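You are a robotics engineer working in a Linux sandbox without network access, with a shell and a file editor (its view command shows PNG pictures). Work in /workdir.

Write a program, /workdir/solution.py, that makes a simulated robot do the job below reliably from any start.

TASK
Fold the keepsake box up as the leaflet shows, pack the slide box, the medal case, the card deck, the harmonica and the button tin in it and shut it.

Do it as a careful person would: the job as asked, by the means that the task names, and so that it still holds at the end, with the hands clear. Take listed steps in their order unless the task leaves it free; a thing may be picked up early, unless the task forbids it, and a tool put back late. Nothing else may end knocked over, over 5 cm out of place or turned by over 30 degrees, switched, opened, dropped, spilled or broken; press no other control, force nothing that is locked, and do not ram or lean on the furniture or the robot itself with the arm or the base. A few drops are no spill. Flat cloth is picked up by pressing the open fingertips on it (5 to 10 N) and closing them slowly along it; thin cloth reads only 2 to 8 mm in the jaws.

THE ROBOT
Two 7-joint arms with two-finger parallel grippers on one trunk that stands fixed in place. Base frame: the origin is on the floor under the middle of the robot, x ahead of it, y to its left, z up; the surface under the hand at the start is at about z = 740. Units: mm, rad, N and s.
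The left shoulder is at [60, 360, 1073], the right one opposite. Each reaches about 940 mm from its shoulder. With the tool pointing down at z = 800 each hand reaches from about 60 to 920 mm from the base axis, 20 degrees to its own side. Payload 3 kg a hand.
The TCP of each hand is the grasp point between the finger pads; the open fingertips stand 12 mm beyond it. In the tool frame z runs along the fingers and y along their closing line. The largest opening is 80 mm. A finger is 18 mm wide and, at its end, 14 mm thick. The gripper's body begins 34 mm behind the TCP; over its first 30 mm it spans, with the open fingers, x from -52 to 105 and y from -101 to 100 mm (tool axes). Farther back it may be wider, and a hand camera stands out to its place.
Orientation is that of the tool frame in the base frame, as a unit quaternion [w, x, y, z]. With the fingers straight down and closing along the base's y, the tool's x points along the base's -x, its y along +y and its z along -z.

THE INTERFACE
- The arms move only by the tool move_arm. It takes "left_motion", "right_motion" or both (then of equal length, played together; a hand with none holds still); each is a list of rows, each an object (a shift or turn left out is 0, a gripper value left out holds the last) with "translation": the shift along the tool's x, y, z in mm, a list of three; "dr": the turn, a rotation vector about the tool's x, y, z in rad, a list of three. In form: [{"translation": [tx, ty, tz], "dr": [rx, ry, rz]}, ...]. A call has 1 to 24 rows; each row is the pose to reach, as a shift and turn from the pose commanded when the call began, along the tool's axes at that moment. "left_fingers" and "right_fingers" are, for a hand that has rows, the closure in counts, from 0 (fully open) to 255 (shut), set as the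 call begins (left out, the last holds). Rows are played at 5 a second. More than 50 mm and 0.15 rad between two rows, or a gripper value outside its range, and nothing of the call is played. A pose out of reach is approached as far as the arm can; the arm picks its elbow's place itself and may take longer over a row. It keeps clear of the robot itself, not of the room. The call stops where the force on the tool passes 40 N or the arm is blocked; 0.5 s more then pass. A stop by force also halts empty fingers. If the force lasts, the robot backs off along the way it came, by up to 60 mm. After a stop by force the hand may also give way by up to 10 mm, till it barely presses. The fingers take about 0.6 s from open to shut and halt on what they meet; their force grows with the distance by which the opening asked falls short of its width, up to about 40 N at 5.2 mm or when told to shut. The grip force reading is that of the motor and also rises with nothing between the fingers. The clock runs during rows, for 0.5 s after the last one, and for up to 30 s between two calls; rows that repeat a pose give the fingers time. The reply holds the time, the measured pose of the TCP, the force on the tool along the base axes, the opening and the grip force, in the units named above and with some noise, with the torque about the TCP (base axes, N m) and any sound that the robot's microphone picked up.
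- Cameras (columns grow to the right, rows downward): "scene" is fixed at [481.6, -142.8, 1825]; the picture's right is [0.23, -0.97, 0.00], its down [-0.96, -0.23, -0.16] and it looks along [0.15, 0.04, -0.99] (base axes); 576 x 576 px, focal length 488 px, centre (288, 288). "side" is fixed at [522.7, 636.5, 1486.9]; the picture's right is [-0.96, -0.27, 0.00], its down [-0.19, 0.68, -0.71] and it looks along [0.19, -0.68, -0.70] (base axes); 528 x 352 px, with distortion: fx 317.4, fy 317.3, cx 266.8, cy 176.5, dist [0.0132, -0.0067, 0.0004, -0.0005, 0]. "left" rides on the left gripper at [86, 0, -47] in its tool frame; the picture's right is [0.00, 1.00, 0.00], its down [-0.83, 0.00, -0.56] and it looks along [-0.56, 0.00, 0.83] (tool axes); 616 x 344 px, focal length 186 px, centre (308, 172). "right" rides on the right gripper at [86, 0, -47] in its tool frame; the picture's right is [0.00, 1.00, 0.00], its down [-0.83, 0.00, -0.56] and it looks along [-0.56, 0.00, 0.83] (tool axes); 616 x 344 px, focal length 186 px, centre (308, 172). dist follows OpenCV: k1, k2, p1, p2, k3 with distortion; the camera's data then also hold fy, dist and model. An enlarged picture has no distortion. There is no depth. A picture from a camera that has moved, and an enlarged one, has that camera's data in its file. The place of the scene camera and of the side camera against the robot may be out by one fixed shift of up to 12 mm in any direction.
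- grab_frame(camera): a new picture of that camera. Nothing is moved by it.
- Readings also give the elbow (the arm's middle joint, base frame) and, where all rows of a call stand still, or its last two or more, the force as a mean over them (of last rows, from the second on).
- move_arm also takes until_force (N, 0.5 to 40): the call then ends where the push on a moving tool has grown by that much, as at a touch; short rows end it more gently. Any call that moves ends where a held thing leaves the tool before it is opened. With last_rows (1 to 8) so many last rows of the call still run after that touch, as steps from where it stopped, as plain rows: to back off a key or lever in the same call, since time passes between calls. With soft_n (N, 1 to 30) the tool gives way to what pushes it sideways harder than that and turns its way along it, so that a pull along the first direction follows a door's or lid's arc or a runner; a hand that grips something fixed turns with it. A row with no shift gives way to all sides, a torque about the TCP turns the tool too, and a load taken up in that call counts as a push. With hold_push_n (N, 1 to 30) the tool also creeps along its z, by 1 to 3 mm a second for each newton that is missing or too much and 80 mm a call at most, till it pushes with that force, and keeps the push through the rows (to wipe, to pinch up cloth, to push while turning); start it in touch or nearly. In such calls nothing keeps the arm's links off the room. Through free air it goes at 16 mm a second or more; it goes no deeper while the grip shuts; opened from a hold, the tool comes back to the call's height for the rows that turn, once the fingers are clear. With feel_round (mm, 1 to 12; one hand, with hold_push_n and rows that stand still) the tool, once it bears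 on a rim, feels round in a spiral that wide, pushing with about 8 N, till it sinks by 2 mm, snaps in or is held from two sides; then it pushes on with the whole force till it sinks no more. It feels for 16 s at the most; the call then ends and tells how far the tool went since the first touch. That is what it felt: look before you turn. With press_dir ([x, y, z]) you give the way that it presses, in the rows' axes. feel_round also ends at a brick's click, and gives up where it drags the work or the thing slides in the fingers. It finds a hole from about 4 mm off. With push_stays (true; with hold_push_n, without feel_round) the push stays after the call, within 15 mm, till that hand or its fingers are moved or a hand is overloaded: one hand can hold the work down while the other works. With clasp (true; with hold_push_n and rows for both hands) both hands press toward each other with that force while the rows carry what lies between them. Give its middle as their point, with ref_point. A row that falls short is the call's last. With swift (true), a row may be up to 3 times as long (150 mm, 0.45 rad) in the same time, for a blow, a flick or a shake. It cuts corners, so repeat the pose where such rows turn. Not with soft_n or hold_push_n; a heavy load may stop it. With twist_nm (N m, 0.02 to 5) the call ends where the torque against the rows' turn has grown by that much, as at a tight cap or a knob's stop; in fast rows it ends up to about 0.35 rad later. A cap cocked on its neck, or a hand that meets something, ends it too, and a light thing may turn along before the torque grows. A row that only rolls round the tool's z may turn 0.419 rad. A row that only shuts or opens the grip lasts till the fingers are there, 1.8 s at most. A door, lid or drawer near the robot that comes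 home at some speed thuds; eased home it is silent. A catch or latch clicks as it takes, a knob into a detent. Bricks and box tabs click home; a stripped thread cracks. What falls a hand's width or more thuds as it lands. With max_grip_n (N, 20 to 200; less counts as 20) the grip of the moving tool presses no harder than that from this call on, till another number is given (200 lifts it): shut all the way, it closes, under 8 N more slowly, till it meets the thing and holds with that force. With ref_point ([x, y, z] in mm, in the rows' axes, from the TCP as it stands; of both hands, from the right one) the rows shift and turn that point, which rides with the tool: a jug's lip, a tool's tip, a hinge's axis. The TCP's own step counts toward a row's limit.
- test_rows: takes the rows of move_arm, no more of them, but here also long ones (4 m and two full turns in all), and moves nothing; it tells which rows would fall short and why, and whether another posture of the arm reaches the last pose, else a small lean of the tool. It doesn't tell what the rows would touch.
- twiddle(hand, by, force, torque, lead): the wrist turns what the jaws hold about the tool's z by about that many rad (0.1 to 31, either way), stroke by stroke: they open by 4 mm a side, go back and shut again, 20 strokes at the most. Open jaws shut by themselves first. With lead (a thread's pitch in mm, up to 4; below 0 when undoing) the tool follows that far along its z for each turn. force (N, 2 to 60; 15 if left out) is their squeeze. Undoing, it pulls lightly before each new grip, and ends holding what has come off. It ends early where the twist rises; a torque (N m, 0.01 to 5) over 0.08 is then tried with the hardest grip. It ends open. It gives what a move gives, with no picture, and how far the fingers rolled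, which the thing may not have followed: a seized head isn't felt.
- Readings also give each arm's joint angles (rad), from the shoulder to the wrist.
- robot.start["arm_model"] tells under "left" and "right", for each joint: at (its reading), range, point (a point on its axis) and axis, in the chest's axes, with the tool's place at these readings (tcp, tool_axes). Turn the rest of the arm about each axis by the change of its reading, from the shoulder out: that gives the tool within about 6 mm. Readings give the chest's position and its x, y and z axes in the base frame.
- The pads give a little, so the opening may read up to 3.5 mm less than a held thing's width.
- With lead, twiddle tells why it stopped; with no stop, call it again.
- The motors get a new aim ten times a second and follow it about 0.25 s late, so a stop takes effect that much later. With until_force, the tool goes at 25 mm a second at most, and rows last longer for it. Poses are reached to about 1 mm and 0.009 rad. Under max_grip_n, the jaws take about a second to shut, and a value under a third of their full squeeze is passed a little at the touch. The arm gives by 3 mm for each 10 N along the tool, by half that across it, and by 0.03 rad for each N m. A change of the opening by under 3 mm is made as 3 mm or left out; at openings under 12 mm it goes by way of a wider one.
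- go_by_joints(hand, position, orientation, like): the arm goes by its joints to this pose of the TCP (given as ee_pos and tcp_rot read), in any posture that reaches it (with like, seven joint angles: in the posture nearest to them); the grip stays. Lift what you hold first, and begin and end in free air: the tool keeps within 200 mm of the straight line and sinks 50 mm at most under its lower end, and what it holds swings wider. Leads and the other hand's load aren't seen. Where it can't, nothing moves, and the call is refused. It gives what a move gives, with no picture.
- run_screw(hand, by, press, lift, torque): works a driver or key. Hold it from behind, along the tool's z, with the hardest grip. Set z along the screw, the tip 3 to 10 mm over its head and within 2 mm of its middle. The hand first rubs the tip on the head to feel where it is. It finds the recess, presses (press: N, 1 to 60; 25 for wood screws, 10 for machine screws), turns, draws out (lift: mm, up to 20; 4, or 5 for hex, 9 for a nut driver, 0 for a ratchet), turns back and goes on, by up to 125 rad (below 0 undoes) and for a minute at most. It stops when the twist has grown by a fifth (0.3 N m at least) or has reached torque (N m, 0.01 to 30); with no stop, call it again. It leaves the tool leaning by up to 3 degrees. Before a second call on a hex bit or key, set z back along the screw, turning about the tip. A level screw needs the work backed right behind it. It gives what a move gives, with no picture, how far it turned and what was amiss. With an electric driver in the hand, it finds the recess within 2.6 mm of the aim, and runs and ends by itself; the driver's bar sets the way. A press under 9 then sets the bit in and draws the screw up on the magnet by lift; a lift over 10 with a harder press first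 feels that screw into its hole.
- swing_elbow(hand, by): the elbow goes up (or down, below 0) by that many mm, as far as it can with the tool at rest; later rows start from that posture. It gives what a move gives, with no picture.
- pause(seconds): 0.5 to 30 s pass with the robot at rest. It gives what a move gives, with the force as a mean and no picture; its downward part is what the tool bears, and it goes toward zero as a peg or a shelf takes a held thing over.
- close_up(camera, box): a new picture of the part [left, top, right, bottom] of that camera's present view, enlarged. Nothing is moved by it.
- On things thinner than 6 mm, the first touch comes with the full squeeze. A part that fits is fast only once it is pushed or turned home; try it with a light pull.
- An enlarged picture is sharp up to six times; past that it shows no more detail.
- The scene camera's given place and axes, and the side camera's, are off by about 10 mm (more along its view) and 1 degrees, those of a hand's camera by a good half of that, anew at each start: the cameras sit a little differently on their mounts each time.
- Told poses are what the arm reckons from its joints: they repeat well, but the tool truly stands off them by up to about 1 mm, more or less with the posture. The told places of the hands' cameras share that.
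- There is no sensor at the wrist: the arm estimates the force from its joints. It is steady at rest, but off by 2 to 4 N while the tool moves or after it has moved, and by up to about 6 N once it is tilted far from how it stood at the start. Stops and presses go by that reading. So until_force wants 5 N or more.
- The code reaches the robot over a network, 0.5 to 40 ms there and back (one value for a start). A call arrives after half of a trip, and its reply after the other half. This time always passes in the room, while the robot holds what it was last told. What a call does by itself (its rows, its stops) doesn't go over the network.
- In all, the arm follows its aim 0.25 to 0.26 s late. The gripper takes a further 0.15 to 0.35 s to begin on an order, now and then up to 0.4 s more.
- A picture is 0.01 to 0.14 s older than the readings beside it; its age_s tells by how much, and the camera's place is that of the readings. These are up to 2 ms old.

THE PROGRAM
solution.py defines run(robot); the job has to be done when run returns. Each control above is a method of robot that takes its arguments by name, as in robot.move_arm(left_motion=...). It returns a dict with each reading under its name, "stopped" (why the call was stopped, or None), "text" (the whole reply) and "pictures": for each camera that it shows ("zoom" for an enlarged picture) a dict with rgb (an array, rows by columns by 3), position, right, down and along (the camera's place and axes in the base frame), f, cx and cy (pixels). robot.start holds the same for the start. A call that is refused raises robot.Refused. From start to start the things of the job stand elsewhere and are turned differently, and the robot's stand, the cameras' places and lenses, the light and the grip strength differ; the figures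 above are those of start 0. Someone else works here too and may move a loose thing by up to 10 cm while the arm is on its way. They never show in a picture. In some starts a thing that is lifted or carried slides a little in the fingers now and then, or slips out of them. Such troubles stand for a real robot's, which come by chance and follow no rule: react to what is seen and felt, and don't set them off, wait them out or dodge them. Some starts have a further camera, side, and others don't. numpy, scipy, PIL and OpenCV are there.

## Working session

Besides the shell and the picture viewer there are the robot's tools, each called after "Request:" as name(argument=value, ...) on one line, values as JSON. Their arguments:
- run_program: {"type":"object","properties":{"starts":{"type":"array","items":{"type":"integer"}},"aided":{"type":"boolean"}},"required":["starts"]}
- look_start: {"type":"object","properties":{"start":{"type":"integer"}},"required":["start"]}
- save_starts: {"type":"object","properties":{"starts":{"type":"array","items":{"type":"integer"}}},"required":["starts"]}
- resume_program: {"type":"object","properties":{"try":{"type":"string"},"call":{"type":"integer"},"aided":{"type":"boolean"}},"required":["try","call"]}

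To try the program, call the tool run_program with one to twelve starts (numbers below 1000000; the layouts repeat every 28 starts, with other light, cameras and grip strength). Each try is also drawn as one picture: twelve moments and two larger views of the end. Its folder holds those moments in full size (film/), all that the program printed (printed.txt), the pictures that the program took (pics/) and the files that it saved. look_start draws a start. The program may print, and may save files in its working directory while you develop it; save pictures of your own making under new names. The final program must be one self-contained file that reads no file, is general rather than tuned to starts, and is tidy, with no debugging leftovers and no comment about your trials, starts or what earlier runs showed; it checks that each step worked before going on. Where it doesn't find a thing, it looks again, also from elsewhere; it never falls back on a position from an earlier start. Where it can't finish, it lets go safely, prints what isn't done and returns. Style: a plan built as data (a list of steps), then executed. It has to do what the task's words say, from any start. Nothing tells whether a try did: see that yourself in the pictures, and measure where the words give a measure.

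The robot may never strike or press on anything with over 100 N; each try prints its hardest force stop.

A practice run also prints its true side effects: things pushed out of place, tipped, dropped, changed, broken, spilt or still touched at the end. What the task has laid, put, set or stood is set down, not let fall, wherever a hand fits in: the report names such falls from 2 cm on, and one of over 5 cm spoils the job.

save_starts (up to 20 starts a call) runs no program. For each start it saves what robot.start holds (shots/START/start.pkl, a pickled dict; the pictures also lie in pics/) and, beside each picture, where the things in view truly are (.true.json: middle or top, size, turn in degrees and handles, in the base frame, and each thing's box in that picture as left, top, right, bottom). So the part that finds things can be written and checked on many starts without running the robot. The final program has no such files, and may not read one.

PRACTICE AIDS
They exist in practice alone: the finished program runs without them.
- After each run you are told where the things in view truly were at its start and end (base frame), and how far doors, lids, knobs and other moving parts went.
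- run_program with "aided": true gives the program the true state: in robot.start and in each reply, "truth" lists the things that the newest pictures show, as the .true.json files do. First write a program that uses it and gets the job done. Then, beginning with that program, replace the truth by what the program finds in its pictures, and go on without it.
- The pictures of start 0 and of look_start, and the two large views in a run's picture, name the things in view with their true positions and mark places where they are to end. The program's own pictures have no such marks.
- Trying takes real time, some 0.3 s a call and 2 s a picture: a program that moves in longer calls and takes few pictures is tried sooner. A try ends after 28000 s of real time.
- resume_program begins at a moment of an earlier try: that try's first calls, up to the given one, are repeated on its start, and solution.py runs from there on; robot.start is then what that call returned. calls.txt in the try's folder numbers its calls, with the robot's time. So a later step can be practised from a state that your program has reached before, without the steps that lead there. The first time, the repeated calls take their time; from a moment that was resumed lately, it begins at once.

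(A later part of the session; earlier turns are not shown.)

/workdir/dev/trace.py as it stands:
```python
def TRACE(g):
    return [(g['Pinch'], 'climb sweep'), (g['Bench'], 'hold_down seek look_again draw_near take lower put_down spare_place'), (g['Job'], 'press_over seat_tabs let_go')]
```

```bash
cd /workdir; cat dev/wrap.py dev/mk.py dev/off.py dev/ed.py
```

```text
# ======================================================================= development wrapper
import pickle, time, base64, traceback
np.set_printoptions(precision=1, suppress=True, linewidth=200)
_LOG = open('log.txt', 'w')
_REC = open('rec.pkl', 'wb')
_G = {}
_ABBR = {'front wall': 'FW', 'wall top': 'WT', 'inner wall': 'IW', 'back wall': 'BW', 'lid': 'LID', 'flap': 'FL',
         'near side': 'NS', 'far side': 'FS', 'near front ear': 'nfe', 'far front ear': 'ffe', 'near back ear': 'nbe',
         'far back ear': 'fbe', 'near wing': 'NW', 'far wing': 'FWg'}


def _log(*a):
    p = _G['proxy']
    print(f"#{p.n} {p.t:.0f}s", *a, file=_LOG, flush=True)


def _rec(**k):
    pickle.dump(dict(k, n=_G['proxy'].n), _REC); _REC.flush()


class _Proxy:
    def __init__(s, robot, n):
        s.r, s.n, s.start, s.Refused, s.fresh, s.t = robot, n, robot.start, robot.Refused, {}, robot.start['time_s']
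        s.take(robot.start)

    def take(s, r):
        s.t = r.get('time_s', s.t)
        if r.get('truth'):
            s.fresh = {t['name']: t for t in r['truth']}

    def __getattr__(s, name):
        f = getattr(s.r, name)

        def call(**kw):
            s.n += 1
            try:
                r = f(**kw)
            except s.Refused as e:
                _log('REFUSED', name, e); raise
            s.take(r)
            extra = {k: v for k, v in r.items() if k not in s.start and k not in ('truth', 'text') and not any(w in k for w in ('allow', 'mean force', 'taken', 'stops so far', 'stopped in', 'still pressing'))}
            if name == 'move_arm':
                h = 'left' if 'left_motion' in kw else 'right'
                _rec(kind='move', hand=h, t=s.t, pos=r[h + '_ee_pos'], rot=r[h + '_tcp_rot'], F=r[h + '_contact_force'], gap=r[h + '_finger_gap'],
                     gf=r[h + '_finger_force'], q={x: r[x + '_joint angles'] for x in HANDS}, truth=_tstr(), stopped=r['stopped'],
                     opts={k: v for k, v in kw.items() if 'motion' not in k}, rows=len(kw[h + '_motion']))
            if r.get('stopped'):
                _log('  STOP', name, r['stopped'][:95], '|', _tstr())
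            if extra:
                _log('  extra', str(extra)[:260])
            return r
        return call


def _mirrored():
    return 'job' in _G and _G['job'].arms.flip[1, 1] < 0


def _true():
    f = _G['proxy'].fresh
    st = np.full(3 + len(HINGES), np.nan)
    m = _mirrored()
    if 'keepsake box' in f:
        t = f['keepsake box']
        st[:3] = t['centre'][0], t['centre'][1], t['yaw']
        if m:
            st[1:3] = -st[1], wrap(180 - st[2])
    for h in HINGES:
        n = h.replace('near', 'right' if m else 'left').replace('far', 'left' if m else 'right').replace('wing', 'lid wing').replace('flap', 'lid flap')
        if 'keepsake box ' + n in f:
            st[INDEX[h]] = f['keepsake box ' + n]['now']
    return st


def _true_thing(name):
    t = _G['proxy'].fresh.get(name)
    if not t:
        return np.full(3, np.nan)
    return np.array([t['centre'][0], t['centre'][1], t['yaw']]) * ([1, -1, -1] if _mirrored() else 1)


def _tstr():
    t = _true()
    tilt = _G['proxy'].fresh.get('keepsake box', {}).get('tilt', 0)
    return f"T {t[0]:.0f} {t[1]:.0f} {t[2]:.0f} " + (f'tilt{tilt} ' if tilt else '') + ' '.join(f'{_ABBR[h]}={t[INDEX[h]]:.0f}' for h in HINGES if abs(t[INDEX[h]]) > 0.9)


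def _cmp(state):
    t = _true()
    e = state - t
    return (f"at {state[0]:.0f} {state[1]:.0f} {state[2]:.1f} err {e[0]:.1f} {e[1]:.1f} {wrap(e[2]):.1f} | " +
            ' '.join(f'{_ABBR[h]}={state[INDEX[h]]:.0f}/{t[INDEX[h]]:.0f}' for h in HINGES if abs(t[INDEX[h]]) > 0.9 or abs(state[INDEX[h]]) > 0.9))


def _hook(cls, name, before=None, after=None):
    f = getattr(cls, name)

    def g(self, *a, **k):
        ctx = before(self, *a, **k) if before else None
        r = f(self, *a, **k)
        if after:
            x = after(self, ctx, r, *a, **k)
            if x is not None:
                return x
        return r
    setattr(cls, name, g)


def _view_after(self, ctx, r, picture, camera, flip, tool, gap, load=()):
    self.n = _G['proxy'].n
    _rec(kind='view', picture={k: v for k, v in picture.items() if k != 'rgb'}, mount=camera.mount.copy(), cast=camera.cast.copy(), flip=flip, tool=tool,
         gap=gap, load=load, true=_true(), things={n: _true_thing(n) for n in THINGS})


_hook(View, '__init__', after=_view_after)
_fine = fine_fit


def fine_fit(*a, **k):
    r = _fine(*a, **k)
    _G.setdefault('shares', []).append(round(r[1], 2))
    return r


def _measure_before(self, views, spans=None):
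    _G['shares'] = []
    return self.blank.state.copy(), time.process_time()


def _measure_after(self, ctx, ok, views, spans=None):
    _rec(kind='measure', views=[v.n for v in views], prior=ctx[0], spans=spans, state=self.blank.state.copy(), ok=ok, true=_true(), shares=_G['shares'])
    _log('  measure', 'ok' if ok else 'FAILED', _G['shares'], f'{time.process_time() - ctx[1]:.1f}s', _cmp(self.blank.state))
    if CHEAT:
        t = _true()
        e = abs(self.blank.state - t)
        bad = e > np.r_[3, 3, 1.5, np.full(len(HINGES), 7)]
        if bad.any() or not ok:
            _log('  CHEAT', [(['x', 'y', 'yaw'] + HINGES)[i] for i in np.flatnonzero(bad)])
            self.blank.state = np.where(bad, t, self.blank.state)
            return True


_hook(Bench, 'measure', _measure_before, _measure_after)


def _sight_after(self, ctx, ok, name, views, allowed, floor=0.0):
    t = _true_thing(name)
    p = self.places.get(name, np.full(3, np.nan))
    _rec(kind='sight', views=[v.n for v in views], name=name, floor=floor, place=p, ok=ok, true=t, state=self.blank.state.copy(), before=ctx)
    _log('  sight', name, 'ok' if ok else 'FAILED', p, 'err', np.r_[p[:2] - t[:2], wrap(p[2] - t[2], 180)], _G.get('fits'))


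def _sight_before(self, name, *a, **k):
    _G['fits'] = []
    return self.places.get(name)


_hook(Bench, 'sight', _sight_before, _sight_after)
_find = find_thing


def find_thing(*a, **k):
    r = _find(*a, **k)
    _G.setdefault('fits', []).append(round(r[1], 2))
    return r


def _clear(*a, **k):
    _G['shares'] = []


_hook(Bench, 'find_blank', _clear, lambda self, c, r: _log('  found', _G['shares'], _cmp(self.blank.state), 'gain', self.gain))
_hook(Bench, 'tune_camera', _clear, lambda self, c, r, hand: _log('  tuned', hand, _G['shares'], _cmp(self.blank.state), 'mount', self.cameras[hand].mount.round(2).tolist(), 'cast', self.cameras[hand].cast.round(2).tolist()))
_hook(Bench, 'survey', None, lambda self, c, r: _log('  edge', self.edge, 'work', self.work.state[:3]))


def _trace(cls, name):
    def brief(a):
        return [np.round(x, 1).tolist() if isinstance(x, (np.ndarray, float)) else x for x in a if isinstance(x, (str, int, float, np.ndarray))]
    _hook(cls, name, lambda self, *a, **k: _log(' >', name, *brief(a)), lambda self, c, r, *a, **k: _log(' <', name, *brief([r]), _tstr()))


for _c, _names in TRACE(globals()):
    for _n in _names.split():
        _trace(_c, _n)


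def _save(job, number):
    d = {k: v for k, v in job.__dict__.items() if k not in ('arms', 'cameras', 'blank', 'work')}
    _rec(kind='step', number=number, title=PLAN[number][0], job=d, blank=job.blank.state, work=job.work.state, cams={h: c.__dict__ for h, c in job.cameras.items()},
         arms={k: v for k, v in job.arms.__dict__.items() if k not in ('robot', 'reply')})


_carry = carry_out


def run(robot):
    saved = pickle.loads(base64.b64decode(RESUME)) if RESUME else None
    proxy = _G['proxy'] = _Proxy(robot, saved['n'] if saved else 0)
    job = _G['job'] = Job(proxy)
    first = 0
    if saved:
        job.__dict__.update(saved['job']); job.arms.__dict__.update(saved['arms'])
        job.blank.state, job.work.state = saved['blank'], saved['work']
        for h in HANDS:
            job.cameras[h].__dict__.update(saved['cams'][h])
        titles = [s[0] for s in PLAN]
        first = titles.index(FROM or saved['title'])
    t0 = time.time()
    for number, (title, action, *arguments) in enumerate(PLAN):
        if number < first:
            continue
        _save(job, number)
        if UNTIL and title.startswith(UNTIL):
            print('until', title, f'call {proxy.n} t {proxy.t:.0f} real {time.time() - t0:.0f}'); return
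        _log('STEP', number, title, f'(real {time.time() - t0:.0f})')
        try:
            _carry(job, getattr(Job, action.__name__), arguments)
        except (GiveUp, robot.Refused) as why:
            _log('GAVE UP', why)
            print('GAVE UP', title, why, f'call {proxy.n} t {proxy.t:.0f}')
            job.let_go()
            return
        except Exception:
            _log('CRASH', traceback.format_exc())
            print('CRASH', title, traceback.format_exc()[-400:])
            return
    _log('DONE', _tstr())
    print('DONE', f'call {proxy.n} t {proxy.t:.0f} real {time.time() - t0:.0f}')
"""mk.py [until=TITLE] [cheat=1] [resume=RUN:STEPNO] [from=TITLE] [extra=file] -> solution.py with the dev wrapper"""
import sys,glob,pickle,base64,py_compile
a=dict(x.split('=',1) for x in sys.argv[1:])
src=''.join(open(f).read() for f in sorted(glob.glob('/workdir/src/[a-z]_*.py')))
def records(d):
    out=[]
    with open(d+'/rec.pkl','rb') as f:
        while True:
            try: out.append(pickle.load(f))
            except EOFError: return out
res=''
if 'resume' in a:
    run,step=a['resume'].split(':')
    d=glob.glob(f'/workdir/runs/{run}*')[0]
    r=[r for r in records(d) if r['kind']=='step' and r['number']==int(step)][0]
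    print('resume',d.split('/')[-1],'call',r['n'],r['title'])
    res=base64.b64encode(pickle.dumps(r)).decode()
head=f"\n\nUNTIL={a.get('until','')!r}\nCHEAT={int(a.get('cheat',0))}\nFROM={a.get('from','')!r}\nRESUME={res!r}\n"
head+=open('/workdir/dev/trace.py').read()
extra=open('/workdir/dev/'+a['extra']).read() if 'extra' in a else ''
open(a.get('out','/workdir/solution.py'),'w').write(src+head+open('/workdir/dev/wrap.py').read()+extra)
py_compile.compile(a.get('out','/workdir/solution.py'),doraise=True)
"""offline helpers: from off import *"""
import sys,glob,pickle,json,os
import numpy as np,cv2
from PIL import Image
np.set_printoptions(precision=1,suppress=True,linewidth=200)
exec(''.join(open(f).read() for f in sorted(glob.glob('/workdir/src/[a-z]_*.py'))))
class Run:
    def __init__(s,name):
        s.d=glob.glob(f'/workdir/runs/{name}')[0] if glob.glob(f'/workdir/runs/{name}') else glob.glob(f'/workdir/runs/{name}*')[0]
        s.r=[]
        with open(s.d+'/rec.pkl','rb') as f:
            while True:
                try: s.r.append(pickle.load(f))
                except EOFError: break
        s.vr={r['n']:r for r in s.r if r['kind']=='view'}
        files=sorted((f for f in glob.glob(s.d+'/pics/*.json') if f.endswith(('left.json','right.json'))),key=lambda f:int(os.path.basename(f).split('_')[0]))
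        files=[(f,json.load(open(f))) for f in files]
        s.file={}
        for n,r in s.vr.items():
            for i,(f,j) in enumerate(files):
                if np.abs(np.array(j['position'])-r['picture']['position']).max()<0.12 and np.abs(np.array(j['along'])-r['picture']['along']).max()<2e-3:
                    s.file[n]=f[:-5]+'.png'; files=files[i+1:]; break
    def of(s,kind): return [r for r in s.r if r['kind']==kind]
    def rgb(s,n): return np.array(Image.open(s.file[n]).convert('RGB'))
    def view(s,n,cam=None):
        r=s.vr[n]
        if cam is None:
            cam=Camera(); cam.mount=r['mount'].copy(); cam.cast=r['cast'].copy()
        v=View(dict(r['picture'],rgb=s.rgb(n)),cam,r['flip'],r['tool'],r['gap'],r['load']); v.rgb=s.rgb(n); v.n=n; v.rec=r
        return v
    def moves(s,a,b):
        for r in s.of('move'):
            if a<=r['n']<=b:
                print(f"#{r['n']} {r['hand'][0]} rows{r['rows']}",np.array(r['pos'])-[0,0,740],'F',np.array(r['F']),f"g{r['gap']:.1f} gf{r['gf']:.0f}",{k.replace('_fingers',''):(round(80*(1-v/255),1) if 'fingers' in k else v) for k,v in r['opts'].items() if k!='press_dir'},r['truth'],'STOP' if r['stopped'] else '')
def overlay(v,state,k=2,things=()):
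    im=cv2.resize(v.rgb,None,fx=k,fy=k,interpolation=cv2.INTER_CUBIC)
    if state is not None:
        px,seen=v.project(faces(state)[1])
        for part in RIM_PARTS:
            if seen[part].all(): cv2.polylines(im,[np.int32(((px[part]+.5)*k-.5)*16)],True,(0,0,255),1,cv2.LINE_AA,4)
        e=v.outline(state,5)
        if e:
            m=e.misfit(unfold(state)); p,_=v.project(place(unfold(state),e.points,e.panels))
            for q,nn,mm,f in zip(p,e.normals,m,e.found):
                cv2.circle(im,tuple(np.int32((q+nn*mm+.5)*k)),2,(0,255,0) if f and abs(mm)<1.2 else (255,0,0) if f else (255,0,255),-1)
    for name,pose,floor in things:
        cv2.polylines(im,[np.int32(cv2.convexHull(np.float32(v.project(body(name,pose,floor))[0]))*k+k/2)],True,(255,0,255),1)
    cv2.putText(im,str(v.n),(5,20),0,.7,(255,255,0),2)
    return im
def sheet(ims,cols=2,out='/workdir/tmp/m.png'):
    ims=list(ims)
    while len(ims)%cols: ims.append(np.zeros_like(ims[0]))
    Image.fromarray(np.vstack([np.hstack(ims[i:i+cols]) for i in range(0,len(ims),cols)])).save(out)
def sub(f,old,new,count=1):
    p='/workdir/src/'+f if '/' not in f else f
    s=open(p).read()
    assert s.count(old)>=1, ('missing',f,old[:70])
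    assert count!=1 or s.count(old)==1, ('ambiguous',f,old[:70])
    open(p,'w').write(s.replace(old,new))
def between(f,start,end,new):
    p='/workdir/src/'+f if '/' not in f else f
    s=open(p).read(); a=s.index(start); b=s.index(end,a+1) if end else len(s)
    open(p,'w').write(s[:a]+new+s[b:])
```

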